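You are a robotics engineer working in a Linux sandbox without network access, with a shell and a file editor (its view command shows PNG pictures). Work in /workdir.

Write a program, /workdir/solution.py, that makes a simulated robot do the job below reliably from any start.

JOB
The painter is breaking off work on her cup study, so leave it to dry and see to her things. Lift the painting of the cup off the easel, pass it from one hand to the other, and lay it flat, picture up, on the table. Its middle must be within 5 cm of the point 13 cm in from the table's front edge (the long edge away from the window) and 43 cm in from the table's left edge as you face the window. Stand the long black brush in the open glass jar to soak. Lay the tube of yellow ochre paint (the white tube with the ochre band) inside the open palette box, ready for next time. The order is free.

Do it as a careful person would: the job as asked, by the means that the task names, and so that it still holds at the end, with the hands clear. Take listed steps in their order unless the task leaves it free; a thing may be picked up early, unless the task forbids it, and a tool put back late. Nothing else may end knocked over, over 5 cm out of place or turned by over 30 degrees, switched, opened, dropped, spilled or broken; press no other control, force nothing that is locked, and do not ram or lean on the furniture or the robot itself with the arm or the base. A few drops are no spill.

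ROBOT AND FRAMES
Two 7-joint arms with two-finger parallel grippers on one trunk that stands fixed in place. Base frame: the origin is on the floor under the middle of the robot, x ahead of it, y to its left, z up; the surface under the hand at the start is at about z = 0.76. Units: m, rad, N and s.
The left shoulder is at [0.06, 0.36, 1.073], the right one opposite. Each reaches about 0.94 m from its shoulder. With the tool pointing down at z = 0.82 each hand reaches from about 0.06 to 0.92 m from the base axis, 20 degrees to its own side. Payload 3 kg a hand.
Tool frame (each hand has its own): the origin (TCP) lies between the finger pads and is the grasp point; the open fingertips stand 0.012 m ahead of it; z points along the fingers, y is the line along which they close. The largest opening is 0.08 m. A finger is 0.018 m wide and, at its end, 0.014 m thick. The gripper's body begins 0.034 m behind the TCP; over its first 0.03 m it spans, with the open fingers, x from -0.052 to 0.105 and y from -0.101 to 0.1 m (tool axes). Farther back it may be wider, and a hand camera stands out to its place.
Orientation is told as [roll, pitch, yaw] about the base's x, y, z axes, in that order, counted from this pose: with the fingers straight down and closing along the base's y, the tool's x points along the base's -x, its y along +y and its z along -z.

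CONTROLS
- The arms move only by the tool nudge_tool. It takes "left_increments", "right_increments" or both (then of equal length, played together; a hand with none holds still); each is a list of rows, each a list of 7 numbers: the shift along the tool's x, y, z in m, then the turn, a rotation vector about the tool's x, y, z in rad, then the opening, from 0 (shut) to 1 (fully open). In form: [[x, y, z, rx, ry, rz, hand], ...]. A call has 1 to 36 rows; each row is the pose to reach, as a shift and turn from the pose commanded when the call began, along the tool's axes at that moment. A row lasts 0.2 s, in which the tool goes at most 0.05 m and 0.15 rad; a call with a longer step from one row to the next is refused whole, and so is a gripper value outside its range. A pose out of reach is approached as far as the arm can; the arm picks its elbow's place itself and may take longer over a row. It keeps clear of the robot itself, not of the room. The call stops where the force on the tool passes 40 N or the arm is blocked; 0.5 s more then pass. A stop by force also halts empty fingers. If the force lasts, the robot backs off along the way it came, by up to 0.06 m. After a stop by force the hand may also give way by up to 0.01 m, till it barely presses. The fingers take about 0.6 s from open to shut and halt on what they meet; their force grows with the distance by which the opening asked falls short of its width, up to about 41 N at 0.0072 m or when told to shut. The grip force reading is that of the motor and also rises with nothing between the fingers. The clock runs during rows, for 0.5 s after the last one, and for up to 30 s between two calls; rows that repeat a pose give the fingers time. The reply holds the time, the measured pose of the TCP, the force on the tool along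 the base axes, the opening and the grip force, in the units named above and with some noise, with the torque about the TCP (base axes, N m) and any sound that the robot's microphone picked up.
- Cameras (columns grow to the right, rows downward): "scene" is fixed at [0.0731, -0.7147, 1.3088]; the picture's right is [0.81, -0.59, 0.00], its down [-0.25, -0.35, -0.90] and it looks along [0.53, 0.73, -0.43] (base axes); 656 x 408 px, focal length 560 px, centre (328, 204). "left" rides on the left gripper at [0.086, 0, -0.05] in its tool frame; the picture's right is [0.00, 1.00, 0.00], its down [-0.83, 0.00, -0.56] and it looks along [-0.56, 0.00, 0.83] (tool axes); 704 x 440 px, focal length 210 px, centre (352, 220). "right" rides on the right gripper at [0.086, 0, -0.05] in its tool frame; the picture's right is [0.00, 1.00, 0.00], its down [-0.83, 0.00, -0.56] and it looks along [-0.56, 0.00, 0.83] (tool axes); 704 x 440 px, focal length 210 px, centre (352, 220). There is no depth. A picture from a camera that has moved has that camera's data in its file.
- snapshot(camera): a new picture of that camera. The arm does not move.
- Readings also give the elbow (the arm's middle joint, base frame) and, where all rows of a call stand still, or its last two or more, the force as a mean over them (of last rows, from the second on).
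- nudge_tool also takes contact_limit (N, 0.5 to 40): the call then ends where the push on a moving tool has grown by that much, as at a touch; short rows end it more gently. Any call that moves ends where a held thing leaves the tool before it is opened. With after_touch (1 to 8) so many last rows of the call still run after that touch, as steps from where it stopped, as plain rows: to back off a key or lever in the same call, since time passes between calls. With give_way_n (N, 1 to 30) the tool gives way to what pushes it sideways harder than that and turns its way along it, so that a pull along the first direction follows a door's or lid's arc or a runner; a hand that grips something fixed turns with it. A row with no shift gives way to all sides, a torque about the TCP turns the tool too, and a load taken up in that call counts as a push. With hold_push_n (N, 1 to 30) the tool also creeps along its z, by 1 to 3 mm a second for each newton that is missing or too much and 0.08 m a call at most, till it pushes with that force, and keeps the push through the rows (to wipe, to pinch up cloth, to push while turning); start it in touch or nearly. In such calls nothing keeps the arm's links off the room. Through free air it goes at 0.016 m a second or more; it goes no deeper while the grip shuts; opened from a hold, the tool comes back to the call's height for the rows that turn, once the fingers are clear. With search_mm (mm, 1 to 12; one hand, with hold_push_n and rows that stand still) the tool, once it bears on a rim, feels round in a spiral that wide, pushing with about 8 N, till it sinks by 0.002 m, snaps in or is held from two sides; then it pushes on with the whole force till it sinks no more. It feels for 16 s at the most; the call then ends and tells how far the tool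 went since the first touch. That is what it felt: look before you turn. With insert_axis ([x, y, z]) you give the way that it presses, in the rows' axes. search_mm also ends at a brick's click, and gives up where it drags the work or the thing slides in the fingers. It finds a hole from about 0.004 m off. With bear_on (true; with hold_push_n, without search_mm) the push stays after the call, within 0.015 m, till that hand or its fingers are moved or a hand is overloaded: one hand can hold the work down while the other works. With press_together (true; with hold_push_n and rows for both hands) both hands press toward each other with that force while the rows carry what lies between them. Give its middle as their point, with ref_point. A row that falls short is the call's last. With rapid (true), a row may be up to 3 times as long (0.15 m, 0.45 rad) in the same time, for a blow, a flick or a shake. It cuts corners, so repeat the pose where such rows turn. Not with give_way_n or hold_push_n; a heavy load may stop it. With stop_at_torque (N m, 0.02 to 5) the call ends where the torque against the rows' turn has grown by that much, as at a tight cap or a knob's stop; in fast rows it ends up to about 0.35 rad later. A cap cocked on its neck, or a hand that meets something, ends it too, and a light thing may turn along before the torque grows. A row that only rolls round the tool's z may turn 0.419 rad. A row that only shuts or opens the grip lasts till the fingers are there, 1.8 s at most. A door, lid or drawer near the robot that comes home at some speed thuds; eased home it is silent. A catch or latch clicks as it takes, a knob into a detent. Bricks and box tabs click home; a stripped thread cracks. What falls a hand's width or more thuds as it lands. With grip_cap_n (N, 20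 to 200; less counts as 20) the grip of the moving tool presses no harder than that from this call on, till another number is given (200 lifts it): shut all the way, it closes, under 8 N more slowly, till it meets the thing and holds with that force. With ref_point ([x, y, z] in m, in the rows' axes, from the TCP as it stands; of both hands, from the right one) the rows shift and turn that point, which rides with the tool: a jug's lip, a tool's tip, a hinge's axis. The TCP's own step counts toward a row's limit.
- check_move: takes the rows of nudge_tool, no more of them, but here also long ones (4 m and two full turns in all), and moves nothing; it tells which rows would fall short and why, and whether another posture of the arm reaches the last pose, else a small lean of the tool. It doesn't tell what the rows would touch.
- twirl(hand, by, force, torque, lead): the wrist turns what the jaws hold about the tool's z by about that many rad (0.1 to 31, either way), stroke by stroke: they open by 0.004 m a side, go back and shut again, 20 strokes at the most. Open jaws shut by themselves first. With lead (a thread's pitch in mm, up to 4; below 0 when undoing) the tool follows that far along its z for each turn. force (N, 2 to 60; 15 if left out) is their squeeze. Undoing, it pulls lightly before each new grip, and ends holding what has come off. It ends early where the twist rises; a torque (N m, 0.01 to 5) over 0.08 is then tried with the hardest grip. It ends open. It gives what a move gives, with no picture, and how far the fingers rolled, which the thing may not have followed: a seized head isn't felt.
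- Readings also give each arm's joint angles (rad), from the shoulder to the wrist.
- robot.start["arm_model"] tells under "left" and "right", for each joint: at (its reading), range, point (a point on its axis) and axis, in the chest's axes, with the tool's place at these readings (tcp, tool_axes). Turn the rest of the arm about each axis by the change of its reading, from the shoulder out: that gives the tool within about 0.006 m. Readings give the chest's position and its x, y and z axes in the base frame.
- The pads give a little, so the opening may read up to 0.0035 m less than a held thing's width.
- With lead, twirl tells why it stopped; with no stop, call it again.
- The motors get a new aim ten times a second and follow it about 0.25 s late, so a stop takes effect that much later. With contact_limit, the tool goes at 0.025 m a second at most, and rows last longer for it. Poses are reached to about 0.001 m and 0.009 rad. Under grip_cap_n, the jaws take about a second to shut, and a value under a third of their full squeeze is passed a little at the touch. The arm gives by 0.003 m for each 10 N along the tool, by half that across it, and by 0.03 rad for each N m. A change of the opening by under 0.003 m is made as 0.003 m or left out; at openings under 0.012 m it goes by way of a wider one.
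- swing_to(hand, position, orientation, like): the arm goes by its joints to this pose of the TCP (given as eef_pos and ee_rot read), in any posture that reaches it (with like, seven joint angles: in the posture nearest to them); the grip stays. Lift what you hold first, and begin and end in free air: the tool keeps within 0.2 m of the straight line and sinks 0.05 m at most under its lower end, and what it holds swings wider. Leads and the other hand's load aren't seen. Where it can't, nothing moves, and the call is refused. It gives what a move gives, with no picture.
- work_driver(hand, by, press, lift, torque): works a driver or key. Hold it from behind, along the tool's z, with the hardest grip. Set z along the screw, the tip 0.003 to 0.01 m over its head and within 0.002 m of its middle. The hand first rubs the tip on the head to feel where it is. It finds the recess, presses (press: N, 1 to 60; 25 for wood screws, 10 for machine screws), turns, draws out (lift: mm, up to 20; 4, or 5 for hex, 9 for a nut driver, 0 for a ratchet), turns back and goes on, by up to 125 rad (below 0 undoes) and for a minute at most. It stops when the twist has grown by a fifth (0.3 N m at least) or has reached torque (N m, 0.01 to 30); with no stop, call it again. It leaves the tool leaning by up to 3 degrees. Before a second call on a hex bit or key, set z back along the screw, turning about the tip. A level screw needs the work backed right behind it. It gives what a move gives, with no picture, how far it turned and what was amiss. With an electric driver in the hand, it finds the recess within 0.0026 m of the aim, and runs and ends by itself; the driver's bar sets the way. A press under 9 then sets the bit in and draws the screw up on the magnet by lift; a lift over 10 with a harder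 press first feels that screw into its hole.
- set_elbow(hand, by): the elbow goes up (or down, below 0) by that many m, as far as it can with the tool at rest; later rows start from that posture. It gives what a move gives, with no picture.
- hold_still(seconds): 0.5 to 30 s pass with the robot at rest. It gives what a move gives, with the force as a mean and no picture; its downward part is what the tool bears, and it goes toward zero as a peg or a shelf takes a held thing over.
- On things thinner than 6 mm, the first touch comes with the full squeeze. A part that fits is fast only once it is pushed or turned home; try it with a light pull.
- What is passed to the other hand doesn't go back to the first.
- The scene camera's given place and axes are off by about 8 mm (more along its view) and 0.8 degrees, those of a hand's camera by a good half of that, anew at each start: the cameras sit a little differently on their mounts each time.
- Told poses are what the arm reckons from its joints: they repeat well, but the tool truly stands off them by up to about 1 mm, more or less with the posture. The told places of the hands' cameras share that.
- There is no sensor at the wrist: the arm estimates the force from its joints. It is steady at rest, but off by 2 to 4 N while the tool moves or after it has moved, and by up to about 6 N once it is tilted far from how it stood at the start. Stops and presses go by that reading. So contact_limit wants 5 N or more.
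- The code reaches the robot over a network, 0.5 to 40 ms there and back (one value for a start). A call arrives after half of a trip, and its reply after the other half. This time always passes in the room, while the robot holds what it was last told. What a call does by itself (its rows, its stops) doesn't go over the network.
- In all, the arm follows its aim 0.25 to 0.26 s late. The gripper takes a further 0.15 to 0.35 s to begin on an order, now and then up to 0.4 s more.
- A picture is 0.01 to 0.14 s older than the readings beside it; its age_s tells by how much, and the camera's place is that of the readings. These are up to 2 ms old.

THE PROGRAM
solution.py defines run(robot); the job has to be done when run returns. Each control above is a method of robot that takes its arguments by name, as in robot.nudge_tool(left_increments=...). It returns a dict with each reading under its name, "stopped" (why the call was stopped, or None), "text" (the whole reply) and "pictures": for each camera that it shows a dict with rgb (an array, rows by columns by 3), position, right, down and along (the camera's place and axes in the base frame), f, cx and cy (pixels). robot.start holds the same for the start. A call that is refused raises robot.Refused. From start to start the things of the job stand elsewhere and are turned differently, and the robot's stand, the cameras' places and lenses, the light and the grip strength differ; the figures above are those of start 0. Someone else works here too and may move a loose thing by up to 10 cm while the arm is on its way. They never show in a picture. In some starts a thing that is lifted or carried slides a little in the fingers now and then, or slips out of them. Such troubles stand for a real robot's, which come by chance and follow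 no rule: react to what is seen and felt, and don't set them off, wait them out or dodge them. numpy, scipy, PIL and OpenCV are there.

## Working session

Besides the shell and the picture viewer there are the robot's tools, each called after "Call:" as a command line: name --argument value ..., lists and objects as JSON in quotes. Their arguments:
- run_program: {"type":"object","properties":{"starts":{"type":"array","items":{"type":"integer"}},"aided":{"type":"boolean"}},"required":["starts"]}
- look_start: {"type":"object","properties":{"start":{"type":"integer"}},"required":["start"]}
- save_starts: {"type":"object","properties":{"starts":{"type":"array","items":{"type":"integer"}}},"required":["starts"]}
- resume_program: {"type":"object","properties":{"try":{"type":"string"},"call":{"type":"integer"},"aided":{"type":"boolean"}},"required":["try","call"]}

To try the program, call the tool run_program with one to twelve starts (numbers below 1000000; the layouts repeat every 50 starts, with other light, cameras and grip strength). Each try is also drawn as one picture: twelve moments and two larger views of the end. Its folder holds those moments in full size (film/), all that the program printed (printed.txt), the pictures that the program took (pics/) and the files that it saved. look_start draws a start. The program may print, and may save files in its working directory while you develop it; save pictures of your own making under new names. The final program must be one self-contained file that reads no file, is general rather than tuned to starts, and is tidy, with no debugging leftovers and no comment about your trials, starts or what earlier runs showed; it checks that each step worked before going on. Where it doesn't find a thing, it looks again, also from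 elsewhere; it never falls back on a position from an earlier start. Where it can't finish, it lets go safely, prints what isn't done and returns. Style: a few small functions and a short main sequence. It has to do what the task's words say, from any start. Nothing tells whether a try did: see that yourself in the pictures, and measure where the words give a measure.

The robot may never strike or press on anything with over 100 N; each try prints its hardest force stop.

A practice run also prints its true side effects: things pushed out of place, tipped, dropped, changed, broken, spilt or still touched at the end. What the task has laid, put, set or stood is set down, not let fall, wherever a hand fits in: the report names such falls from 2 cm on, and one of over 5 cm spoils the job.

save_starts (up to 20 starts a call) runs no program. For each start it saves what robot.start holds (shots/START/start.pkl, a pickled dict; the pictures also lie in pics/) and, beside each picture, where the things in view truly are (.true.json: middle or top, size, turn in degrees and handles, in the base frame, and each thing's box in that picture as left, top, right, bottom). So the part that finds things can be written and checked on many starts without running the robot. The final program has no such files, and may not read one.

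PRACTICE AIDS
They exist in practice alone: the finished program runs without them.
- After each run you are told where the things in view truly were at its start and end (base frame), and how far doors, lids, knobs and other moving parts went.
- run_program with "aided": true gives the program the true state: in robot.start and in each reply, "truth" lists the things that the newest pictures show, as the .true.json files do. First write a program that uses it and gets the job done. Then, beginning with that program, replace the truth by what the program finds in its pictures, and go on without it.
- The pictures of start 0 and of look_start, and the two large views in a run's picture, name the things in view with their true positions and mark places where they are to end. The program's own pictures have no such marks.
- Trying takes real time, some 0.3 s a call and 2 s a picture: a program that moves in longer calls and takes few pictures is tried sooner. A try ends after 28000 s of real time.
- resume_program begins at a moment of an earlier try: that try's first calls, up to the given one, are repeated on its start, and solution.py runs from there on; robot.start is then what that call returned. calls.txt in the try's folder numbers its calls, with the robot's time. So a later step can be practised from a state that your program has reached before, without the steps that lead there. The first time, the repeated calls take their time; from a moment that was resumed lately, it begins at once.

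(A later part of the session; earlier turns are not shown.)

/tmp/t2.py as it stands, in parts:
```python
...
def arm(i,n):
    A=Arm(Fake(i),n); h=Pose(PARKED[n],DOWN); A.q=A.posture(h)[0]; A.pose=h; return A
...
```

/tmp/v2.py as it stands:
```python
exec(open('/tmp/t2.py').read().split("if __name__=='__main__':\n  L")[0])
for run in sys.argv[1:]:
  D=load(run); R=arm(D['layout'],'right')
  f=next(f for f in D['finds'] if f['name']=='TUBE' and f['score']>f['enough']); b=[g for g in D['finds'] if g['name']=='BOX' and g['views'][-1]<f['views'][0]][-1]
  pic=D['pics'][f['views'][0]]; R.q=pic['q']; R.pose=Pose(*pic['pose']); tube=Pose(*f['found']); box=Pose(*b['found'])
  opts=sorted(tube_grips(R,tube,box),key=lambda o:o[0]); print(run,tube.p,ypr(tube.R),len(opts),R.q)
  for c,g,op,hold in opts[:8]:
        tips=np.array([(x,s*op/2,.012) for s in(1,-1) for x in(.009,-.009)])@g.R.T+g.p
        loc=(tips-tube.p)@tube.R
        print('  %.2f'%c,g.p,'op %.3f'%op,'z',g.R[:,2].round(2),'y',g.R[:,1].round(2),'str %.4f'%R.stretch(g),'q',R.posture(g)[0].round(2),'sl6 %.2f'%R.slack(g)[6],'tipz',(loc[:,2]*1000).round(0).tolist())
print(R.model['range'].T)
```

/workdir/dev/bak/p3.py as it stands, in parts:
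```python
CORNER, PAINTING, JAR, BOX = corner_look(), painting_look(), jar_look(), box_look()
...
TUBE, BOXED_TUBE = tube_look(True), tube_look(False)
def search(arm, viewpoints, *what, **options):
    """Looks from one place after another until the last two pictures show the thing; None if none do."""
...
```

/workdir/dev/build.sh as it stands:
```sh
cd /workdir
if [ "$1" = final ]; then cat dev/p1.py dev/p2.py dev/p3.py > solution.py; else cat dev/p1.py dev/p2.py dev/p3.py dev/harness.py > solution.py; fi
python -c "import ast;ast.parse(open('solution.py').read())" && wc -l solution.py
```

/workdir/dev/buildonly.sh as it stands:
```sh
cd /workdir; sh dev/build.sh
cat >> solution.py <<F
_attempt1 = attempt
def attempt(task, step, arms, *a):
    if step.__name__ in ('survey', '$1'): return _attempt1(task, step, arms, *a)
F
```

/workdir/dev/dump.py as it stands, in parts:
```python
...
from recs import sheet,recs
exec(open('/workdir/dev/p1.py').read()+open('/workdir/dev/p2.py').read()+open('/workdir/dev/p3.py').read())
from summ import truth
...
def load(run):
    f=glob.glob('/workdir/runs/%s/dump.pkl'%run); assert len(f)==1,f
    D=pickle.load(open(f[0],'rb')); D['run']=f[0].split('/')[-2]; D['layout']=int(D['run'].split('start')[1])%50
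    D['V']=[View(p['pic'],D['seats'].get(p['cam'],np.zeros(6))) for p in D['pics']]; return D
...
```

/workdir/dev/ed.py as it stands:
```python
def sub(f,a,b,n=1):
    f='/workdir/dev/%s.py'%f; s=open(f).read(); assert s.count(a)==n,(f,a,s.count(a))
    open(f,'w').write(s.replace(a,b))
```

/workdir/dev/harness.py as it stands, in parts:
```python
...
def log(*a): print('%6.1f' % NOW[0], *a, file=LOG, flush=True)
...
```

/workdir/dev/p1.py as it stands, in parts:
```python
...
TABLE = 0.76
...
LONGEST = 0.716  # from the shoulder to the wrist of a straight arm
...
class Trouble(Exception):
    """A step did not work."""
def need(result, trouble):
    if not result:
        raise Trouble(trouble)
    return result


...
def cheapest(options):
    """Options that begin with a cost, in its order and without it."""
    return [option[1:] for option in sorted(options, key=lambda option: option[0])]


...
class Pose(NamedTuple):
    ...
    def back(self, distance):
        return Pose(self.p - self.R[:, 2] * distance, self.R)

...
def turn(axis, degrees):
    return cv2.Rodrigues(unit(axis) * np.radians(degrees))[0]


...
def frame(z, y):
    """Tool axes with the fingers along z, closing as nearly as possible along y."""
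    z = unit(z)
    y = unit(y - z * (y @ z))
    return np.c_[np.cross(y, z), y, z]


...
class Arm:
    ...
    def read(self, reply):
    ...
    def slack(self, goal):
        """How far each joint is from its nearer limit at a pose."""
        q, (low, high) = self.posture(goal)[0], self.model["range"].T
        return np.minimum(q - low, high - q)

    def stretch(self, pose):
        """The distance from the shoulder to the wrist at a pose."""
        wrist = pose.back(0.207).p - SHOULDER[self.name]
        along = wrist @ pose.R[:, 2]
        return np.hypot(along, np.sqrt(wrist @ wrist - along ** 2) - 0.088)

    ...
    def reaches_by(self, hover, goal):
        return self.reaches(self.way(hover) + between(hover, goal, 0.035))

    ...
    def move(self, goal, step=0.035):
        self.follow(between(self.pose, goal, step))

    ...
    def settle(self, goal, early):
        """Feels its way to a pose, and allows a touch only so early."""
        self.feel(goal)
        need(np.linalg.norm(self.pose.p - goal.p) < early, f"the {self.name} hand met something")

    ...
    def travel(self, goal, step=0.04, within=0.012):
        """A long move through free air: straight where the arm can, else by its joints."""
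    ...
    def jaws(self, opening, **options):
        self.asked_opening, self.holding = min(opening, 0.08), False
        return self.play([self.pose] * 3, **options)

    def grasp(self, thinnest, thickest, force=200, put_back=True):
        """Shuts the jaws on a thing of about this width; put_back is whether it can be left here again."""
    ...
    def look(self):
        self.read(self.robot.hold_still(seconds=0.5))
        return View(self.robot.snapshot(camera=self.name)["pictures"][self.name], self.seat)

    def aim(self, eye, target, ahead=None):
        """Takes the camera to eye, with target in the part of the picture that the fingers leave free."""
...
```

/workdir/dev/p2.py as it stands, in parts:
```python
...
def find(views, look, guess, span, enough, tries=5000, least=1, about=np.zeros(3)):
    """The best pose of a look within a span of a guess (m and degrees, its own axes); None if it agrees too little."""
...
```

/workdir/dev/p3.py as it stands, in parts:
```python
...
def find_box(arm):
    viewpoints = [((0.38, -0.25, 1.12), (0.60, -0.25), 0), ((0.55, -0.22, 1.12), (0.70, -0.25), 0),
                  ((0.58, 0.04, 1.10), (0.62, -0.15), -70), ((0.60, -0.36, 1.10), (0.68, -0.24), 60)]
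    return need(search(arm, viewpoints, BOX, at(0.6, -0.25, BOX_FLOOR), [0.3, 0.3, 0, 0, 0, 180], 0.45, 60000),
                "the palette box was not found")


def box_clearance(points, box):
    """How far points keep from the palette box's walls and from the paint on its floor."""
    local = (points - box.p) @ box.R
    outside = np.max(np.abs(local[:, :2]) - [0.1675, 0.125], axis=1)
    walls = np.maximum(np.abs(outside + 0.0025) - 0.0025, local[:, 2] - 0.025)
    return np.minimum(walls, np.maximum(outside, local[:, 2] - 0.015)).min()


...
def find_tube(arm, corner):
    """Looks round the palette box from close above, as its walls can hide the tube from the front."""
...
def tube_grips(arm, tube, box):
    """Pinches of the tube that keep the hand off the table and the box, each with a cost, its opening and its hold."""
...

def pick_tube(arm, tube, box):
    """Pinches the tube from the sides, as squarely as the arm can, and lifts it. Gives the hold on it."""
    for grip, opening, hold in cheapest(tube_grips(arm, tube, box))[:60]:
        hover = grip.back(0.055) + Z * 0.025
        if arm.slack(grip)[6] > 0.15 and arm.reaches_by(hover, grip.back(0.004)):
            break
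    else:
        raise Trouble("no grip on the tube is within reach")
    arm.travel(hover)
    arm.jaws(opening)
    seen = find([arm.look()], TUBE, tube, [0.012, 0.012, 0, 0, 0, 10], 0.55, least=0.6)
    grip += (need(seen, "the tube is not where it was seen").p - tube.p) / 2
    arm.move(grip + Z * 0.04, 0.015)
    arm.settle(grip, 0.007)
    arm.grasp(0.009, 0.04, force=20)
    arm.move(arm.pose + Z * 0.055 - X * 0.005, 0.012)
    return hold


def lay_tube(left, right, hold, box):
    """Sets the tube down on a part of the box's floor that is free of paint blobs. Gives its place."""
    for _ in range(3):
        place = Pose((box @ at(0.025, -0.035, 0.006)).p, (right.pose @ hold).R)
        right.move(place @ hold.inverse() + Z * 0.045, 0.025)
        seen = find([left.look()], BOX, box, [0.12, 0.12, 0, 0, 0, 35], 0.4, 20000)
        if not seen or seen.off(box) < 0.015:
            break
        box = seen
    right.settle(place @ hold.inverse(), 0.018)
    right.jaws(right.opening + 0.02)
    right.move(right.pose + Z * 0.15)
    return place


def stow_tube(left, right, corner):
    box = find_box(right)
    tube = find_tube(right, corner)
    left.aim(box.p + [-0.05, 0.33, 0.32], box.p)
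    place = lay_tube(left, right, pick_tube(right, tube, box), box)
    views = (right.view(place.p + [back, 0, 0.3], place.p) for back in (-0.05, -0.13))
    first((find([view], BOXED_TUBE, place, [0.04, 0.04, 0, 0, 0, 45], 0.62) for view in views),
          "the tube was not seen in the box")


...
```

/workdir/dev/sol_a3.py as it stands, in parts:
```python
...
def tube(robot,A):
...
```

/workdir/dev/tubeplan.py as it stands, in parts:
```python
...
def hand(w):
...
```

```bash
cd /workdir; cp dev/p3.py dev/bak/p3_before_turn.py; python - <<'E'
exec(open('/workdir/dev/ed.py').read())
s=open('/workdir/dev/p3.py').read()
a=s.index('def pick_tube'); b=s.index('def lay_tube')
new='''def straddle_tube(arm, tube, box):
    """Lowers the open jaws round the tube, as squarely as the arm can. Gives the hold that shutting them takes."""
    for grip, opening, hold in cheapest(tube_grips(arm, tube, box))[:60]:
        hover = grip.back(0.055) + Z * 0.025
        if arm.slack(grip)[6] > 0.15 and arm.reaches_by(hover, grip.back(0.004)):
            break
    else:
        raise Trouble("no grip on the tube is within reach")
    arm.travel(hover)
    arm.jaws(opening)
    seen = find([arm.look()], TUBE, tube, [0.012, 0.012, 0, 0, 0, 10], 0.55, least=0.6)
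    grip += (need(seen, "the tube is not where it was seen").p - tube.p) / 2
    arm.move(grip + Z * 0.04, 0.015)
    arm.settle(grip, 0.007)
    return hold


def pick_tube(arm, corner, box):
    """Lifts the tube; one that lies far askew is first turned between the loose jaws. Gives the hold on it."""
    hold = straddle_tube(arm, find_tube(arm, corner), box)
    if arm.asked_opening > 0.075:
        arm.jaws(0.029)
        arm.jaws(0.045)
        arm.move(arm.pose + Z * 0.055 - X * 0.005, 0.012)
        hold = straddle_tube(arm, find_tube(arm, corner), box)
    arm.grasp(0.009, 0.04, force=20)
    arm.move(arm.pose + Z * 0.055 - X * 0.005, 0.012)
    return hold


'''
s=s[:a]+new+s[b:]
s=s.replace('''    tube = find_tube(right, corner)
    left.aim(box.p + [-0.05, 0.33, 0.32], box.p)
    place = lay_tube(left, right, pick_tube(right, tube, box), box)
''','''    left.aim(box.p + [-0.05, 0.33, 0.32], box.p)
    place = lay_tube(left, right, pick_tube(right, corner, box), box)
''')
open('/workdir/dev/p3.py','w').write(s)
E
sh dev/buildonly.sh stow_tube; python /tmp/v2.py $(cd runs; grep -l -E "grasp r pick_tube.*\[ 0\.(89|90)" 0[23]*/log.txt | cut -d/ -f1 | grep -v 034) 2>&1 | awk '/^0/{print $1; n=0} /^  /{ split($0,a,"sl6 "); if (a[2]+0>0.15 && n++<1) print substr($0,1,90)}'
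```

```text
961 solution.py
020_start810
  1.98 [ 0.892 -0.294  0.78 ] op 0.050 z [ 0.26  0.48 -0.84] y [ 0.81 -0.58 -0.08] str 0.7
020_start929
  2.23 [ 0.895 -0.295  0.781] op 0.042 z [ 0.24  0.13 -0.96] y [-0.9   0.4  -0.17] str 0.7
022_start1108
  2.05 [ 0.895 -0.334  0.778] op 0.080 z [ 0.27 -0.21 -0.94] y [-0.61 -0.79  0.  ] str 0.7
023_start1801
  2.05 [ 0.898 -0.336  0.778] op 0.080 z [ 0.28 -0.19 -0.94] y [-0.57 -0.82  0.  ] str 0.7
025_start1979
  2.06 [ 0.893 -0.296  0.781] op 0.040 z [ 0.23  0.13 -0.96] y [-0.92  0.34 -0.17] str 0.7
025_start2000
025_start2161
  1.98 [ 0.899 -0.337  0.777] op 0.064 z [ 0.3  -0.3  -0.91] y [-0.71 -0.71  0.  ] str 0.7
026_start2300
027_start2466
  1.75 [ 0.894 -0.298  0.777] op 0.050 z [ 0.27  0.42 -0.87] y [ 0.84 -0.53  0.  ] str 0.7
027_start2517
  2.17 [ 0.898 -0.236  0.777] op 0.080 z [ 0.42 -0.27 -0.87] y [-0.54 -0.84  0.  ] str 0.7
027_start2568
  2.05 [ 0.894 -0.337  0.778] op 0.080 z [ 0.27 -0.21 -0.94] y [-0.63 -0.78  0.  ] str 0.7
027_start2620
  2.13 [ 0.897 -0.295  0.78 ] op 0.054 z [ 0.27  0.46 -0.84] y [ 0.79 -0.61 -0.07] str 0.7
027_start2824
  2.15 [ 0.897 -0.294  0.78 ] op 0.059 z [ 0.31  0.43 -0.85] y [ 0.74 -0.67 -0.07] str 0.7
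030_start3387
  2.09 [ 0.896 -0.295  0.78 ] op 0.054 z [ 0.27  0.46 -0.84] y [ 0.79 -0.6  -0.07] str 0.7
030_start3494
  2.07 [ 0.896 -0.295  0.78 ] op 0.054 z [ 0.28  0.46 -0.84] y [ 0.79 -0.61 -0.07] str 0.7
033_start3737
  2.18 [ 0.899 -0.295  0.78 ] op 0.059 z [ 0.29  0.45 -0.85] y [ 0.78 -0.63 -0.07] str 0.7
```

Call:
run_program --starts '[3719,3819,3869,3919,3908,3917]'

```text
start 3719: the program ran to its end; ended at 239 s after 167 calls; force stops 0; side effects: canvas doesn't lie flat; picture: runs/036_start3719/film.png
truly, at the start (base frame, m): cup painting middle [0.868, 0.122, 0.86], turned -74.0 degrees; table front edge top [0.48, -0.15, 0.76], turned -90.0 degrees; long black flat brush middle [0.37, -0.37, 0.764], turned 85.0 degrees; wash jar top [0.73, 0.33, 0.764], turned -90.0 degrees; tube of yellow ochre paint middle [0.95, -0.277, 0.767], turned -90.0 degrees; palette top [0.683, -0.197, 0.764], turned 180.0 degrees; eraser middle [0.635, 0.3, 0.766], turned -80.0 degrees; brush wash jar middle [0.73, 0.33, 0.806], turned -90.0 degrees; blob of yellow paint middle [0.561, -0.267, 0.773], slid to -0.0 (shut 0.0, open 0.002); black paint rag middle [0.742, 0.107, 0.766], its own corners [[0.647, 0.234, 0.761], [0.68, -0.001, 0.762], [0.845, -0.005, 0.761], [0.805, 0.195, 0.77]], 71% lying open; blob of yellow ochre paint middle [0.621, -0.26, 0.773], slid to -0.0 (shut 0.0, open 0.002); remote number seven key middle [0.67, -0.008, 0.78], slid to -0.0 (shut 0.0, open 0.001); remote number four key middle [0.685, -0.008, 0.78], slid to -0.0 (shut 0.0, open 0.001); remote number zero key middle [0.655, -0.021, 0.78], slid to -0.0 (shut 0.0, open 0.001); remote number eight key middle [0.67, -0.021, 0.78], slid to -0.0 (shut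 0.0, open 0.001); palette box middle [0.683, -0.197, 0.777], turned 180.0 degrees
truly, at the end (base frame, m): cup painting middle [0.868, 0.122, 0.86], turned -74.0 degrees; table front edge top [0.48, -0.15, 0.76], turned -90.0 degrees; long black flat brush middle [0.37, -0.37, 0.764], turned 85.0 degrees; wash jar top [0.73, 0.33, 0.764], turned -90.0 degrees; tube of yellow ochre paint middle [0.658, -0.161, 0.777], turned 2.0 degrees; palette top [0.68, -0.197, 0.764], turned 180.0 degrees; eraser middle [0.635, 0.3, 0.766], turned -80.0 degrees; brush wash jar middle [0.73, 0.33, 0.806], turned -90.0 degrees
truly, parts that move: blob of yellow paint slides from 0 (shut) to 2 (open) mm: -0 at the start, -0 to -0 on the way, -0 at the end; blob of yellow ochre paint slides from 0 (shut) to 2 (open) mm: -0 at the start, -0 to -0 on the way, -0 at the end; remote number seven key slides from 0 (shut) to 1 (open) mm: -0 at the start, -0 to -0 on the way, -0 at the end; remote number four key slides from 0 (shut) to 1 (open) mm: -0 at the start, -0 to -0 on the way, -0 at the end; remote number zero key slides from 0 (shut) to 1 (open) mm: -0 at the start, -0 to -0 on the way, -0 at the end; remote number eight key slides from 0 (shut) to 1 (open) mm: -0 at the start, -0 to -0 on the way, -0 at the end; blob of white paint slides from 0 (shut) to 2 (open) mm: -0 at the start, -0 to -0 on the way, -0 at the end; blob of crimson paint slides from 0 (shut) to 2 (open) mm: -0 at the start, -0 to -0 on the way, -0 at the end
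T stow_tube the right hand met something
T stow_tube it slipped from the right hand

start 3819: the program ran to its end; ended at 224 s after 152 calls; force stops 0; side effects: canvas doesn't lie flat; picture: runs/036_start3819/film.png
truly, at the start (base frame, m): cup painting middle [0.868, 0.122, 0.86], turned -74.0 degrees; table front edge top [0.48, -0.15, 0.76], turned -90.0 degrees; long black flat brush middle [0.37, -0.37, 0.764], turned 85.0 degrees; wash jar top [0.73, 0.33, 0.764], turned -90.0 degrees; tube of yellow ochre paint middle [0.95, -0.277, 0.767], turned -90.0 degrees; palette top [0.683, -0.197, 0.764], turned 180.0 degrees; eraser middle [0.635, 0.3, 0.766], turned -80.0 degrees; brush wash jar middle [0.73, 0.33, 0.806], turned -90.0 degrees; blob of yellow paint middle [0.561, -0.267, 0.773], slid to -0.0 (shut 0.0, open 0.002); blob of yellow ochre paint middle [0.621, -0.26, 0.773], slid to -0.0 (shut 0.0, open 0.002); black paint rag middle [0.742, 0.107, 0.766], its own corners [[0.647, 0.234, 0.761], [0.68, -0.001, 0.762], [0.845, -0.005, 0.761], [0.805, 0.195, 0.77]], 71% lying open; remote number seven key middle [0.67, -0.008, 0.78], slid to -0.0 (shut 0.0, open 0.001); blob of white paint middle [0.705, -0.287, 0.775], slid to -0.0 (shut 0.0, open 0.002); remote number four key middle [0.685, -0.008, 0.78], slid to -0.0 (shut 0.0, open 0.001); remote number zero key middle [0.655, -0.021, 0.78], slid to -0.0 (shut 0.0, open 0.001); palette box middle [0.683, -0.197, 0.777], turned 180.0 degrees
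truly, at the end (base frame, m): cup painting middle [0.868, 0.122, 0.86], turned -74.0 degrees; table front edge top [0.48, -0.15, 0.76], turned -90.0 degrees; long black flat brush middle [0.37, -0.37, 0.764], turned 85.0 degrees; wash jar top [0.73, 0.33, 0.764], turned -90.0 degrees; tube of yellow ochre paint middle [0.958, -0.263, 0.767], turned -112.0 degrees; palette top [0.679, -0.197, 0.764], turned 180.0 degrees; eraser middle [0.635, 0.3, 0.766], turned -80.0 degrees; brush wash jar middle [0.73, 0.33, 0.806], turned -90.0 degrees
truly, parts that move: blob of yellow paint slides from 0 (shut) to 2 (open) mm: -0 at the start, -0 to -0 on the way, -0 at the end; blob of yellow ochre paint slides from 0 (shut) to 2 (open) mm: -0 at the start, -0 to -0 on the way, -0 at the end; remote number seven key slides from 0 (shut) to 1 (open) mm: -0 at the start, -0 to -0 on the way, -0 at the end; blob of white paint slides from 0 (shut) to 2 (open) mm: -0 at the start, -0 to -0 on the way, -0 at the end; remote number four key slides from 0 (shut) to 1 (open) mm: -0 at the start, -0 to -0 on the way, -0 at the end; remote number zero key slides from 0 (shut) to 1 (open) mm: -0 at the start, -0 to -0 on the way, -0 at the end; blob of crimson paint slides from 0 (shut) to 2 (open) mm: -0 at the start, -0 to -0 on the way, -0 at the end; blob of orange paint slides from 0 (shut) to 2 (open) mm: -0 at the start, -0 to -0 on the way, -0 at the end
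T stow_tube the right hand met something
T stow_tube the right hand met something
T stow_tube the right hand met something
Not done: laying the tube in the palette box (the right hand met something)

start 3869: the program ran to its end; ended at 145 s after 102 calls; force stops 0; side effects: canvas doesn't lie flat; picture: runs/036_start3869/film.png
truly, at the start (base frame, m): cup painting middle [0.868, 0.122, 0.86], turned -74.0 degrees; table front edge top [0.48, -0.15, 0.76], turned -90.0 degrees; long black flat brush middle [0.37, -0.37, 0.764], turned 85.0 degrees; wash jar top [0.73, 0.33, 0.764], turned -90.0 degrees; tube of yellow ochre paint middle [0.95, -0.277, 0.767], turned -90.0 degrees; palette top [0.683, -0.197, 0.764], turned 180.0 degrees; blob of yellow paint middle [0.561, -0.267, 0.773], slid to -0.0 (shut 0.0, open 0.002); blob of yellow ochre paint middle [0.621, -0.26, 0.773], slid to -0.0 (shut 0.0, open 0.002); eraser middle [0.635, 0.3, 0.766], turned -80.0 degrees; brush wash jar middle [0.73, 0.33, 0.806], turned -90.0 degrees; blob of white paint middle [0.705, -0.287, 0.775], slid to -0.0 (shut 0.0, open 0.002); black paint rag middle [0.742, 0.107, 0.766], its own corners [[0.647, 0.234, 0.761], [0.68, -0.001, 0.762], [0.845, -0.005, 0.761], [0.805, 0.195, 0.77]], 71% lying open; blob of crimson paint middle [0.712, -0.269, 0.772], slid to -0.0 (shut 0.0, open 0.002); palette box middle [0.683, -0.197, 0.777], turned 180.0 degrees; blob of orange paint middle [0.74, -0.278, 0.776], slid to -0.0 (shut 0.0, open 0.002); table easel middle [0.874, 0.125, 0.842], turned -74.0 degrees
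truly, at the end (base frame, m): cup painting middle [0.868, 0.122, 0.86], turned -74.0 degrees; table front edge top [0.48, -0.15, 0.76], turned -90.0 degrees; long black flat brush middle [0.37, -0.37, 0.764], turned 85.0 degrees; wash jar top [0.73, 0.33, 0.764], turned -90.0 degrees; tube of yellow ochre paint middle [0.667, -0.159, 0.777], turned -153.0 degrees; palette top [0.683, -0.197, 0.764], turned 180.0 degrees; can of picture varnish middle [0.635, 0.635, 0.834], turned -90.0 degrees; eraser middle [0.635, 0.3, 0.766], turned -80.0 degrees; brush wash jar middle [0.73, 0.33, 0.806], turned -90.0 degrees
truly, parts that move: blob of yellow paint slides from 0 (shut) to 2 (open) mm: -0 at the start, -0 to -0 on the way, -0 at the end; blob of yellow ochre paint slides from 0 (shut) to 2 (open) mm: -0 at the start, -0 to -0 on the way, -0 at the end; blob of white paint slides from 0 (shut) to 2 (open) mm: -0 at the start, -0 to -0 on the way, -0 at the end; blob of crimson paint slides from 0 (shut) to 2 (open) mm: -0 at the start, -0 to -0 on the way, -0 at the end; blob of orange paint slides from 0 (shut) to 2 (open) mm: -0 at the start, -0 to -0 on the way, -0 at the end; blob of violet paint slides from 0 (shut) to 2 (open) mm: -0 at the start, -0 to -0 on the way, -0 at the end; blob of blue paint slides from 0 (shut) to 2 (open) mm: -0 at the start, -0 to -0 on the way, -0 at the end; blob of brown paint slides from 0 (shut) to 2 (open) mm: -0 at the start, -0 to -0 on the way, -0 at the end

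start 3919: the program ran to its end; ended at 241 s after 166 calls; force stops 0; side effects: canvas doesn't lie flat; picture: runs/036_start3919/film.png
truly, at the start (base frame, m): cup painting middle [0.868, 0.122, 0.86], turned -74.0 degrees; table front edge top [0.48, -0.15, 0.76], turned -90.0 degrees; long black flat brush middle [0.37, -0.37, 0.764], turned 85.0 degrees; wash jar top [0.73, 0.33, 0.764], turned -90.0 degrees; tube of yellow ochre paint middle [0.95, -0.277, 0.767], turned -90.0 degrees; palette top [0.683, -0.197, 0.764], turned 180.0 degrees; blob of yellow paint middle [0.561, -0.267, 0.773], slid to -0.0 (shut 0.0, open 0.002); eraser middle [0.635, 0.3, 0.766], turned -80.0 degrees; brush wash jar middle [0.73, 0.33, 0.806], turned -90.0 degrees; blob of yellow ochre paint middle [0.621, -0.26, 0.773], slid to -0.0 (shut 0.0, open 0.002); black paint rag middle [0.742, 0.107, 0.766], its own corners [[0.647, 0.234, 0.761], [0.68, -0.001, 0.762], [0.845, -0.005, 0.761], [0.805, 0.195, 0.77]], 71% lying open; blob of white paint middle [0.705, -0.287, 0.775], slid to -0.0 (shut 0.0, open 0.002); blob of crimson paint middle [0.712, -0.269, 0.772], slid to -0.0 (shut 0.0, open 0.002); palette box middle [0.683, -0.197, 0.777], turned 180.0 degrees; table easel middle [0.874, 0.125, 0.842], turned -74.0 degrees; television remote middle [0.719, -0.021, 0.77], turned -90.0 degrees
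truly, at the end (base frame, m): cup painting middle [0.868, 0.122, 0.86], turned -74.0 degrees; table front edge top [0.48, -0.15, 0.76], turned -90.0 degrees; long black flat brush middle [0.37, -0.37, 0.764], turned 85.0 degrees; wash jar top [0.73, 0.33, 0.764], turned -90.0 degrees; tube of yellow ochre paint middle [0.659, -0.162, 0.777], turned -171.0 degrees; palette top [0.678, -0.197, 0.764], turned 180.0 degrees; can of picture varnish middle [0.635, 0.635, 0.834], turned -90.0 degrees; eraser middle [0.635, 0.3, 0.766], turned -80.0 degrees; brush wash jar middle [0.73, 0.33, 0.806], turned -90.0 degrees
truly, parts that move: blob of yellow paint slides from 0 (shut) to 2 (open) mm: -0 at the start, -0 to -0 on the way, -0 at the end; blob of yellow ochre paint slides from 0 (shut) to 2 (open) mm: -0 at the start, -0 to -0 on the way, -0 at the end; blob of white paint slides from 0 (shut) to 2 (open) mm: -0 at the start, -0 to -0 on the way, -0 at the end; blob of crimson paint slides from 0 (shut) to 2 (open) mm: -0 at the start, -0 to -0 on the way, -0 at the end; blob of orange paint slides from 0 (shut) to 2 (open) mm: -0 at the start, -0 to -0 on the way, -0 at the end; blob of violet paint slides from 0 (shut) to 2 (open) mm: -0 at the start, -0 to -0 on the way, -0 at the end; blob of blue paint slides from 0 (shut) to 2 (open) mm: -0 at the start, -0 to -0 on the way, -0 at the end; blob of brown paint slides from 0 (shut) to 2 (open) mm: -0 at the start, -0 to -0 on the way, -0 at the end
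T stow_tube the right hand met something
T stow_tube the right hand missed its grip

start 3908: the program ran to its end; ended at 139 s after 104 calls; force stops 0; side effects: canvas doesn't lie flat; picture: runs/036_start3908/film.png
truly, at the start (base frame, m): cup painting middle [0.818, 0.072, 0.86], turned -74.0 degrees; table front edge top [0.43, -0.2, 0.76], turned -90.0 degrees; long black flat brush middle [0.374, -0.373, 0.764], turned -126.0 degrees; wash jar top [0.565, 0.407, 0.764], turned -20.0 degrees; tube of yellow ochre paint middle [0.9, -0.327, 0.767], turned -90.0 degrees; palette top [0.672, -0.293, 0.764], turned 97.0 degrees; eraser middle [0.585, 0.25, 0.766], turned -80.0 degrees; blob of white paint middle [0.586, -0.327, 0.775], slid to -0.0 (shut 0.0, open 0.002); blob of crimson paint middle [0.604, -0.332, 0.772], slid to -0.0 (shut 0.0, open 0.002); blob of orange paint middle [0.599, -0.36, 0.776], slid to -0.0 (shut 0.0, open 0.002); blob of yellow ochre paint middle [0.602, -0.24, 0.773], slid to -0.0 (shut 0.0, open 0.002); palette box middle [0.672, -0.293, 0.777], turned 97.0 degrees; blob of violet paint middle [0.593, -0.403, 0.774], slid to -0.0 (shut 0.0, open 0.002); blob of yellow paint middle [0.588, -0.181, 0.773], slid to -0.0 (shut 0.0, open 0.002); blob of blue paint middle [0.627, -0.436, 0.774], slid to -0.0 (shut 0.0, open 0.002); blob of brown paint middle [0.677, -0.429, 0.773], slid to -0.0 (shut 0.0, open 0.002)
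truly, at the end (base frame, m): cup painting middle [0.818, 0.072, 0.86], turned -74.0 degrees; table front edge top [0.43, -0.2, 0.76], turned -90.0 degrees; long black flat brush middle [0.374, -0.373, 0.764], turned -126.0 degrees; wash jar top [0.565, 0.407, 0.764], turned -20.0 degrees; tube of yellow ochre paint middle [0.707, -0.267, 0.777], turned -40.0 degrees; palette top [0.672, -0.293, 0.764], turned 97.0 degrees; varnish spray button middle [0.585, 0.585, 0.917], slid to -0.0 (shut 0.0, open 0.003); brush wash jar middle [0.565, 0.407, 0.806], turned -20.0 degrees; can of picture varnish middle [0.585, 0.585, 0.834], turned -90.0 degrees; eraser middle [0.585, 0.25, 0.766], turned -80.0 degrees; blob of violet paint middle [0.593, -0.403, 0.774], slid to -0.0 (shut 0.0, open 0.002)
truly, parts that move: blob of white paint slides from 0 (shut) to 2 (open) mm: -0 at the start, -0 to -0 on the way, -0 at the end; blob of crimson paint slides from 0 (shut) to 2 (open) mm: -0 at the start, -0 to -0 on the way, -0 at the end; blob of orange paint slides from 0 (shut) to 2 (open) mm: -0 at the start, -0 to -0 on the way, -0 at the end; blob of yellow ochre paint slides from 0 (shut) to 2 (open) mm: -0 at the start, -0 to -0 on the way, -0 at the end; blob of violet paint slides from 0 (shut) to 2 (open) mm: -0 at the start, -0 to -0 on the way, -0 at the end; blob of yellow paint slides from 0 (shut) to 2 (open) mm: -0 at the start, -0 to -0 on the way, -0 at the end; blob of blue paint slides from 0 (shut) to 2 (open) mm: -0 at the start, -0 to -0 on the way, -0 at the end; blob of brown paint slides from 0 (shut) to 2 (open) mm: -0 at the start, -0 to -0 on the way, -0 at the end

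start 3917: the program ran to its end; ended at 139 s after 104 calls; force stops 0; side effects: canvas doesn't lie flat; picture: runs/036_start3917/film.png
truly, at the start (base frame, m): cup painting middle [0.818, 0.172, 0.86], turned -74.0 degrees; table front edge top [0.43, -0.1, 0.76], turned -90.0 degrees; long black flat brush middle [0.359, -0.06, 0.764], turned 84.0 degrees; wash jar top [0.768, 0.364, 0.764], turned 88.0 degrees; tube of yellow ochre paint middle [0.9, -0.227, 0.767], turned -90.0 degrees; palette top [0.679, -0.22, 0.764], turned 91.0 degrees; blob of yellow ochre paint middle [0.615, -0.16, 0.773], slid to -0.0 (shut 0.0, open 0.002); blob of yellow paint middle [0.607, -0.1, 0.773], slid to -0.0 (shut 0.0, open 0.002); blob of white paint middle [0.59, -0.245, 0.775], slid to -0.0 (shut 0.0, open 0.002); blob of crimson paint middle [0.607, -0.251, 0.772], slid to -0.0 (shut 0.0, open 0.002); blob of orange paint middle [0.599, -0.279, 0.776], slid to -0.0 (shut 0.0, open 0.002); palette box middle [0.679, -0.22, 0.777], turned 91.0 degrees; remote number nine key middle [0.62, 0.016, 0.78], slid to -0.0 (shut 0.0, open 0.001); blob of violet paint middle [0.589, -0.322, 0.774], slid to -0.0 (shut 0.0, open 0.002); remote number zero key middle [0.605, 0.029, 0.78], slid to -0.0 (shut 0.0, open 0.001); remote number eight key middle [0.62, 0.029, 0.78], slid to -0.0 (shut 0.0, open 0.001)
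truly, at the end (base frame, m): cup painting middle [0.818, 0.172, 0.86], turned -74.0 degrees; table front edge top [0.43, -0.1, 0.76], turned -90.0 degrees; long black flat brush middle [0.359, -0.06, 0.764], turned 84.0 degrees; wash jar top [0.768, 0.364, 0.764], turned 88.0 degrees; tube of yellow ochre paint middle [0.716, -0.195, 0.777], turned -33.0 degrees; palette top [0.679, -0.22, 0.764], turned 91.0 degrees; eraser middle [0.585, 0.35, 0.766], turned -80.0 degrees
truly, parts that move: blob of yellow ochre paint slides from 0 (shut) to 2 (open) mm: -0 at the start, -0 to -0 on the way, -0 at the end; blob of yellow paint slides from 0 (shut) to 2 (open) mm: -0 at the start, -0 to -0 on the way, -0 at the end; blob of white paint slides from 0 (shut) to 2 (open) mm: -0 at the start, -0 to -0 on the way, -0 at the end; blob of crimson paint slides from 0 (shut) to 2 (open) mm: -0 at the start, -0 to -0 on the way, -0 at the end; blob of orange paint slides from 0 (shut) to 2 (open) mm: -0 at the start, -0 to -0 on the way, -0 at the end; remote number nine key slides from 0 (shut) to 1 (open) mm: -0 at the start, -0 to -0 on the way, -0 at the end; blob of violet paint slides from 0 (shut) to 2 (open) mm: -0 at the start, -0 to -0 on the way, -0 at the end; remote number zero key slides from 0 (shut) to 1 (open) mm: -0 at the start, -0 to -0 on the way, -0 at the end
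```

```bash
cd /workdir; for d in runs/036*; do echo $d; sed -n '/== stow_tube/,$p' $d/log.txt | grep -v -E "BOX|STOP|lay_tube" | cut -c1-150; done
```

```text
runs/036_start3719
  60.7 == stow_tube
  75.4 find TUBE find_tube:784 [12] 0.89 ok [ 0.95  -0.277  0.767] [  0.    0.  -87.9] off 0.302
  85.1 find TUBE straddle_tube:818 [13] 0.94 ok [ 0.949 -0.277  0.767] [  0.   0. -93.] off 0.011
  89.3   feel r straddle_tube:821 True [ 0.946 -0.291  0.786] o 0.0799 q [-0.03  1.47  0.26  0.67  0.64  0.38  1.84]
 100.2 find TUBE find_tube:784 [14] 0.90 ok [ 0.963 -0.27   0.767] [   0.     0.  -126.1] off 0.382
 111.4 find TUBE straddle_tube:818 [15] 0.91 ok [ 0.965 -0.272  0.767] [   0.     0.  -123.5] off 0.007
 115.4   feel r straddle_tube:821 True [ 0.949 -0.288  0.79 ] o 0.0448 q [0.02 1.46 0.18 0.68 0.68 0.28 1.87]
 115.4 TROUBLE the right hand met something
 129.0 == stow_tube
 143.1 find TUBE find_tube:784 [18] 0.90 ok [ 0.963 -0.27   0.767] [   0.     0.  -126.3] off 0.381
 153.5 find TUBE straddle_tube:818 [19] 0.91 ok [ 0.964 -0.272  0.767] [   0.     0.  -123.7] off 0.007
 157.6   feel r straddle_tube:821 True [ 0.949 -0.288  0.787] o 0.0448 q [0.01 1.47 0.2  0.67 0.63 0.28 1.9 ]
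 159.8   grasp r pick_tube:833 None [ 0.949 -0.288  0.788] o 0.0204 q [0.01 1.47 0.2  0.68 0.63 0.27 1.89]
 161.3 TROUBLE it slipped from the right hand
 178.2 == stow_tube
 192.3 find TUBE find_tube:784 [22] 0.87 ok [ 0.985 -0.267  0.767] [   0.     0.  -177.4] off 0.493
 205.4 find TUBE straddle_tube:818 [23] 0.92 ok [ 0.984 -0.267  0.767] [   0.     0.  -175.9] off 0.004
 208.9   feel r straddle_tube:821 False [ 0.928 -0.27   0.777] o 0.0266 q [-0.16  1.43  0.5   0.81 -0.9   0.43 -2.68]
 210.6   grasp r pick_tube:833 None [ 0.928 -0.27   0.777] o 0.0148 q [-0.16  1.43  0.51  0.81 -0.9   0.43 -2.68]
runs/036_start3819
  59.5 == stow_tube
  75.6 find TUBE find_tube:784 [12] 0.90 ok [ 0.948 -0.277  0.767] [  0.    0.  -94.1] off 0.310
  86.3 find TUBE straddle_tube:818 [13] 0.93 ok [ 0.947 -0.277  0.767] [  0.    0.  -94.3] off 0.001
  90.8   feel r straddle_tube:821 True [ 0.942 -0.29   0.785] o 0.0799 q [-0.02  1.41  0.25  0.79  0.64  0.23  1.91]
 106.2 find TUBE find_tube:784 [14] 0.91 ok [ 0.957 -0.262  0.767] [   0.     0.  -112.1] off 0.351
 116.6 find TUBE straddle_tube:818 [15] 0.93 ok [ 0.957 -0.264  0.767] [   0.    0. -108.] off 0.009
 120.7   feel r straddle_tube:821 True [ 0.947 -0.28   0.79 ] o 0.0538 q [-0.01  1.44  0.3   0.73  0.66  0.22  1.82]
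 120.7 TROUBLE the right hand met something
 135.0 == stow_tube
 150.6 find TUBE find_tube:784 [18] 0.92 ok [ 0.958 -0.263  0.767] [   0.    0. -109.] off 0.346
 161.6 find TUBE straddle_tube:818 [19] 0.92 ok [ 0.956 -0.258  0.767] [   0.     0.  -113.8] off 0.013
 166.4   feel r straddle_tube:821 True [ 0.948 -0.278  0.791] o 0.0538 q [-0.02  1.46  0.31  0.7   0.65  0.28  1.77]
 166.4 TROUBLE the right hand met something
 180.5 == stow_tube
 194.7 find TUBE find_tube:784 [22] 0.91 ok [ 0.958 -0.264  0.767] [   0.     0.  -109.5] off 0.347
 205.7 find TUBE straddle_tube:818 [23] 0.93 ok [ 0.955 -0.263  0.767] [   0.    0. -116.] off 0.014
 209.8   feel r straddle_tube:821 True [ 0.946 -0.28   0.79 ] o 0.0538 q [-0.03  1.45  0.31  0.72  0.66  0.26  1.78]
 209.8 TROUBLE the right hand met something
runs/036_start3869
  58.7 == stow_tube
  73.7 find TUBE find_tube:784 [12] 0.89 ok [ 0.949 -0.279  0.767] [  0.    0.  -88.6] off 0.302
  83.5 find TUBE straddle_tube:818 [13] 0.94 ok [ 0.948 -0.279  0.767] [  0.    0.  -92.4] off 0.007
  87.5   feel r straddle_tube:821 True [ 0.945 -0.292  0.786] o 0.08 q [-0.03  1.44  0.25  0.71  0.65  0.34  1.84]
  98.1 find TUBE find_tube:784 [14] 0.89 ok [ 0.952 -0.279  0.767] [   0.     0.  -107.4] off 0.338
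 108.7 find TUBE straddle_tube:818 [15] 0.93 ok [ 0.952 -0.276  0.767] [   0.     0.  -110.8] off 0.009
 112.7   feel r straddle_tube:821 False [ 0.943 -0.292  0.779] o 0.0644 q [0.01 1.45 0.2  0.73 0.68 0.24 1.98]
 115.9   grasp r pick_tube:833 None [ 0.944 -0.292  0.78 ] o 0.0242 q [0.01 1.44 0.2  0.73 0.69 0.24 1.98]
runs/036_start3908
  59.8 == stow_tube
  73.8 find TUBE find_tube:784 [12] 0.93 ok [ 0.901 -0.328  0.767] [  0.    0.  -88.9] off 0.305
  83.5 find TUBE straddle_tube:818 [13] 0.94 ok [ 0.899 -0.329  0.767] [  0.    0.  -88.1] off 0.003
  87.2   feel r straddle_tube:821 False [ 0.899 -0.339  0.777] o 0.08 q [-0.1   1.34  0.35  0.77 -0.71  0.84 -2.2 ]
  97.9 find TUBE find_tube:784 [14] 0.93 ok [ 0.87  -0.317  0.767] [  0.    0.  -38.7] off 0.186
 107.9 find TUBE straddle_tube:818 [15] 0.96 ok [ 0.869 -0.318  0.767] [  0.    0.  -44.5] off 0.011
 111.6   feel r straddle_tube:821 False [ 0.885 -0.331  0.777] o 0.0363 q [-0.1   1.32  0.36  0.8  -0.65  0.92 -2.14]
 113.7   grasp r pick_tube:833 None [ 0.885 -0.331  0.777] o 0.0265 q [-0.1   1.33  0.36  0.78 -0.64  0.94 -2.15]
runs/036_start3917
  59.0 == stow_tube
  73.0 find TUBE find_tube:784 [12] 0.82 ok [ 0.901 -0.227  0.767] [  0.    0.  -87.8] off 0.303
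  82.9 find TUBE straddle_tube:818 [13] 0.93 ok [ 0.897 -0.224  0.767] [  0.   0. -90.] off 0.009
  86.5   feel r straddle_tube:821 False [ 0.896 -0.233  0.777] o 0.08 q [ 0.07  1.31  0.26  0.83 -0.88  0.75 -1.89]
  97.7 find TUBE find_tube:784 [14] 0.80 ok [ 0.88  -0.221  0.767] [  0.    0.  -30.2] off 0.182
 108.2 find TUBE straddle_tube:818 [15] 0.94 ok [ 0.877 -0.222  0.767] [  0.    0.  -39.5] off 0.020
 111.9   feel r straddle_tube:821 False [ 0.895 -0.231  0.776] o 0.0361 q [ 0.04  1.3   0.28  0.87 -0.92  0.72 -1.92]
 113.6   grasp r pick_tube:833 None [ 0.895 -0.231  0.776] o 0.0267 q [ 0.04  1.3   0.28  0.88 -0.92  0.72 -1.92]
runs/036_start3919
  61.4 == stow_tube
  76.0 find TUBE find_tube:784 [12] 0.89 ok [ 0.949 -0.277  0.767] [  0.    0.  -91.8] off 0.308
  85.9 find TUBE straddle_tube:818 [13] 0.93 ok [ 0.949 -0.276  0.767] [  0.   0. -94.] off 0.005
  89.8   feel r straddle_tube:821 True [ 0.945 -0.291  0.787] o 0.0799 q [-0.01  1.43  0.23  0.74  0.67  0.29  1.88]
 105.3 find TUBE find_tube:784 [14] 0.90 ok [ 0.96  -0.265  0.767] [   0.     0.  -116.3] off 0.362
 115.7 find TUBE straddle_tube:818 [15] 0.92 ok [ 0.961 -0.263  0.767] [   0.     0.  -119.1] off 0.007
 120.0   feel r straddle_tube:821 True [ 0.949 -0.281  0.79 ] o 0.0497 q [0.01 1.47 0.24 0.68 0.67 0.26 1.84]
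 120.0 TROUBLE the right hand met something
 133.8 == stow_tube
 147.7 find TUBE find_tube:784 [18] 0.90 ok [ 0.962 -0.265  0.767] [   0.     0.  -114.2] off 0.360
 157.9 find TUBE straddle_tube:818 [19] 0.91 ok [ 0.963 -0.267  0.767] [   0.     0.  -112.5] off 0.005
 162.0   feel r straddle_tube:821 True [ 0.952 -0.283  0.788] o 0.0497 q [0.   1.51 0.26 0.6  0.62 0.31 1.84]
 165.1 TROUBLE the right hand missed its grip
 178.9 == stow_tube
 193.6 find TUBE find_tube:784 [22] 0.88 ok [ 0.975 -0.295  0.767] [   0.     0.  -149.5] off 0.435
 206.0 find TUBE straddle_tube:818 [23] 0.91 ok [ 0.974 -0.296  0.767] [   0.     0.  -150.4] off 0.003
 209.9   feel r straddle_tube:821 False [ 0.954 -0.306  0.78 ] o 0.044 q [-0.11  1.7   0.64  0.41 -0.86  0.3  -3.09]
 211.9   grasp r pick_tube:833 None [ 0.954 -0.305  0.78 ] o 0.0248 q [-0.12  1.69  0.64  0.42 -0.84  0.3  -3.1 ]
```

```bash
cd /workdir; cp dev/bak/p3_before_turn.py dev/p3.py; cat > /tmp/v4.py <<'E'
exec(open('/tmp/t2.py').read().split("if __name__=='__main__':\n  L")[0])
import re
hp0=hand_points
def hp1(op,k=7,x0=.02): return np.r_[hp0(op),[(s*x0*(1+(-.034-z)*k),y,z) for s in(1,-1) for y in(.1,-.1) for z in np.arange(-.036,-.08,-.002)]]
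for run in sorted(glob.glob('/workdir/runs/03[346]*[16]9')):
    D=load(run.split('/')[-1])
    if D['layout']!=19: continue
    R=arm(19,'right'); L=open(run+'/log.txt').read().split('\n'); last=None
    for l in L:
        m=re.search(r'find TUBE (pick|straddle)_tube:\d+ \[(\d+)\]',l)
        if m: last=Pose(*D['pics'][int(m[2])]['pose'])
        m=re.search(r'find BOX find_box.*ok \[(.*?)\]',l)
        if m: box=Pose(np.array(m[1].split(),float)-[.001,0,0],turn(Z,180))
        m=re.search(r'feel r (pick|straddle)_tube:\d+ (\w+) \[(.*?)\] o (\S+)',l)
        if m:
            g=Pose(np.array(m[3].split(),float),last.R); op=float(m[4]); P=hp1(op)@g.R.T+g.p
            loc=(P-box.p)@box.R; out=np.max(np.abs(loc[:,:2])-[.1675,.125],axis=1); w=np.abs(out+.0025)<.0035
            print(D['run'],m[2],g.p,'low %.4f'%P[:,2].min(),'over wall %.4f'%(loc[w,2].min()-.025 if w.any() else 1),'clear %.4f'%box_clearance(P,box),'str %.4f'%R.stretch(g))
E
python /tmp/v4.py
```

```text
033_start3719 True [ 0.944 -0.285  0.785] low 0.7635 over wall 0.0037 clear 0.0021 str 0.7173
034_start3719 True [ 0.946 -0.291  0.785] low 0.7649 over wall -0.0081 clear -0.0020 str 0.7127
034_start3769 True [ 0.945 -0.289  0.786] low 0.7658 over wall -0.0084 clear -0.0021 str 0.7113
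034_start3819 True [ 0.945 -0.289  0.786] low 0.7662 over wall -0.0089 clear -0.0023 str 0.7127
034_start3819 False [ 0.904 -0.317  0.779] low 0.7650 over wall 0.0116 clear 0.0115 str 0.7170
034_start3869 True [ 0.942 -0.292  0.786] low 0.7660 over wall -0.0080 clear -0.0024 str 0.7077
034_start3869 False [ 0.951 -0.286  0.777] low 0.7621 over wall 1.0000 clear 0.0152 str 0.7176
036_start3719 True [ 0.946 -0.291  0.786] low 0.7658 over wall -0.0094 clear -0.0021 str 0.7134
036_start3719 True [ 0.949 -0.288  0.79 ] low 0.7695 over wall -0.0074 clear -0.0020 str 0.7125
036_start3719 True [ 0.949 -0.288  0.787] low 0.7665 over wall -0.0085 clear -0.0019 str 0.7133
036_start3719 False [ 0.928 -0.27   0.777] low 0.7620 over wall 1.0000 clear 0.0077 str 0.7045
036_start3819 True [ 0.942 -0.29   0.785] low 0.7649 over wall -0.0068 clear -0.0018 str 0.7075
036_start3819 True [ 0.947 -0.28   0.79 ] low 0.7699 over wall -0.0066 clear -0.0024 str 0.7107
036_start3819 True [ 0.948 -0.278  0.791] low 0.7708 over wall -0.0062 clear -0.0018 str 0.7123
036_start3819 True [ 0.946 -0.28   0.79 ] low 0.7699 over wall -0.0081 clear -0.0021 str 0.7102
036_start3869 True [ 0.945 -0.292  0.786] low 0.7660 over wall -0.0078 clear -0.0020 str 0.7123
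036_start3869 False [ 0.943 -0.292  0.779] low 0.7617 over wall -0.0061 clear -0.0021 str 0.7099
036_start3919 True [ 0.945 -0.291  0.787] low 0.7671 over wall -0.0045 clear -0.0023 str 0.7104
036_start3919 True [ 0.949 -0.281  0.79 ] low 0.7698 over wall -0.0058 clear -0.0025 str 0.7127
036_start3919 True [ 0.952 -0.283  0.788] low 0.7677 over wall -0.0049 clear -0.0022 str 0.7166
036_start3919 False [ 0.954 -0.306  0.78 ] low 0.7624 over wall 1.0000 clear 0.0163 str 0.7176
```

```bash
cd /workdir; cat > /tmp/v5.py <<'E'
exec(open('/tmp/t2.py').read().split("if __name__=='__main__':\n  L")[0])
hp0=hand_points
def hand_points(op): return np.r_[hp0(op),[(x,y,z) for x in(.021,-.021) for y in(.099,-.099) for z in np.arange(-.038,-.07,-.004)]]
R=arm(19,'right'); box=Pose(np.array([.683,-.197,.77]),turn(Z,180)); tube=Pose(np.array([.95,-.277,.767]),turn(Z,-90))
# tube surface distance (rough): elliptical sections
xs=np.linspace(-.052,.056,55); hw=np.where(xs<.04,.0125+(.04-xs)*.055,.0075); hh=np.where(xs<.04,np.interp(xs,[-.052,.02,.04],[.001,.0118,.012]),.0075); zc=xs*.12
t=np.linspace(0,2*np.pi,24,endpoint=False)
S=np.stack(np.broadcast_arrays(xs[:,None],hw[:,None]*np.cos(t),zc[:,None]+hh[:,None]*np.sin(t)),-1).reshape(-1,3)@tube.R.T+tube.p
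def gap(g):
    L=np.vstack([(S-g.p-Z*h)@g.R for h in(0,.005,.01,.015)])
    d=np.c_[np.abs(L[:,0])-.009,np.abs(np.abs(L[:,1])-.047)-.007,L[:,2]-.012].clip(0); return np.linalg.norm(d,axis=1).min()
res=[]; H=hand_points(.08)
for skew,tilt,lean in itertools.product(range(40,95,5),range(20,61,5),range(0,21,5)):
    Rm=tube.R@turn(X,lean)@turn(Z,skew)@frame(-Z,-Y)@turn(Y,tilt); hand=H@Rm.T
    tips=np.array([(x,-.04,.012) for x in(.009,-.009)])@Rm.T; low=tips[tips[:,2].argmin()]
    for along in(.015,.025,.035):
        z=TABLE+.003-hand[:,2].min()
        for y in np.arange(.012,.035,.001):
            p=tube.p+tube.R@[along,y,0]-low; p[2]=z; g=Pose(p,Rm)
            if gap(g)>.003: break
        res.append((R.stretch(g)-LONGEST,skew,tilt,lean,along,y,z+low[2]-.767,box_clearance(hand+g.p,box),min(box_clearance(hand+g.p+s*np.array([-.03,-.02,0]),box) for s in(.5,1)),*((g.p-tube.p)@tube.R)))
res=np.array(sorted(res)); np.set_printoptions(precision=4)
print(res[(res[:,6]<.0055)&(res[:,7]>.008)][:14]); print(res[(res[:,6]<.002)&(res[:,7]>.008)][:6])
E
python /tmp/v5.py
```

```text
[[-0.006  60.     50.      5.      0.015   0.019   0.0053  0.0257  0.0001  0.0479 -0.0051  0.0179]
 [-0.0049 55.     50.      5.      0.015   0.019   0.0054  0.0252 -0.0048  0.0458 -0.0079  0.0177]
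 [-0.0046 65.     50.      5.      0.015   0.02    0.0052  0.0279  0.0042  0.0498 -0.0012  0.018 ]
 [-0.0044 55.     40.     10.      0.015   0.018   0.0054  0.0243 -0.0057  0.0473 -0.0079  0.016 ]
 [-0.0039 55.     40.     10.      0.035   0.02    0.0054  0.0263  0.0047  0.0673 -0.0059  0.016 ]
 [-0.0039 55.     50.      5.      0.025   0.021   0.0054  0.0272  0.002   0.0558 -0.0059  0.0177]
 [-0.0038 60.     50.      5.      0.025   0.022   0.0053  0.0287  0.0062  0.0579 -0.0021  0.0179]
 [-0.0037 55.     50.      5.      0.035   0.022   0.0054  0.0282  0.0067  0.0658 -0.0049  0.0177]
 [-0.0034 60.     50.      5.      0.035   0.023   0.0053  0.0297  0.0072  0.0679 -0.0011  0.0179]
 [-0.0032 55.     40.     10.      0.025   0.02    0.0054  0.0263  0.0033  0.0573 -0.0059  0.016 ]
 [-0.0032 65.     50.      5.      0.025   0.022   0.0052  0.0299  0.0062  0.0598  0.0008  0.018 ]
 [-0.0032 50.     50.      5.      0.015   0.018   0.0055  0.0194 -0.0057  0.0435 -0.0115  0.0175]
 [-0.0029 60.     55.      0.      0.015   0.021   0.0037  0.0277 -0.0001  0.0473 -0.003   0.0179]
 [-0.0027 65.     50.      5.      0.035   0.023   0.0052  0.0309  0.0135  0.0698  0.0018  0.018 ]]
[[ 0.0021 55.     45.      5.      0.015   0.022   0.0007  0.0283 -0.0017  0.0465 -0.0039  0.0133]
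 [ 0.0021 60.     45.      5.      0.015   0.023   0.0001  0.0299  0.0005  0.0486 -0.      0.013 ]
 [ 0.0031 70.     40.     10.      0.015   0.023   0.0016  0.0332  0.0082  0.0523  0.0062  0.0138]
 [ 0.0032 55.     45.      5.      0.025   0.024   0.0007  0.0303  0.0025  0.0565 -0.0019  0.0133]
 [ 0.0033 60.     45.      5.      0.025   0.025   0.0001  0.0319  0.0094  0.0586  0.002   0.013 ]
 [ 0.0033 50.     45.      5.      0.035   0.023   0.0013  0.0295  0.0044  0.0643 -0.0055  0.0137]]
```

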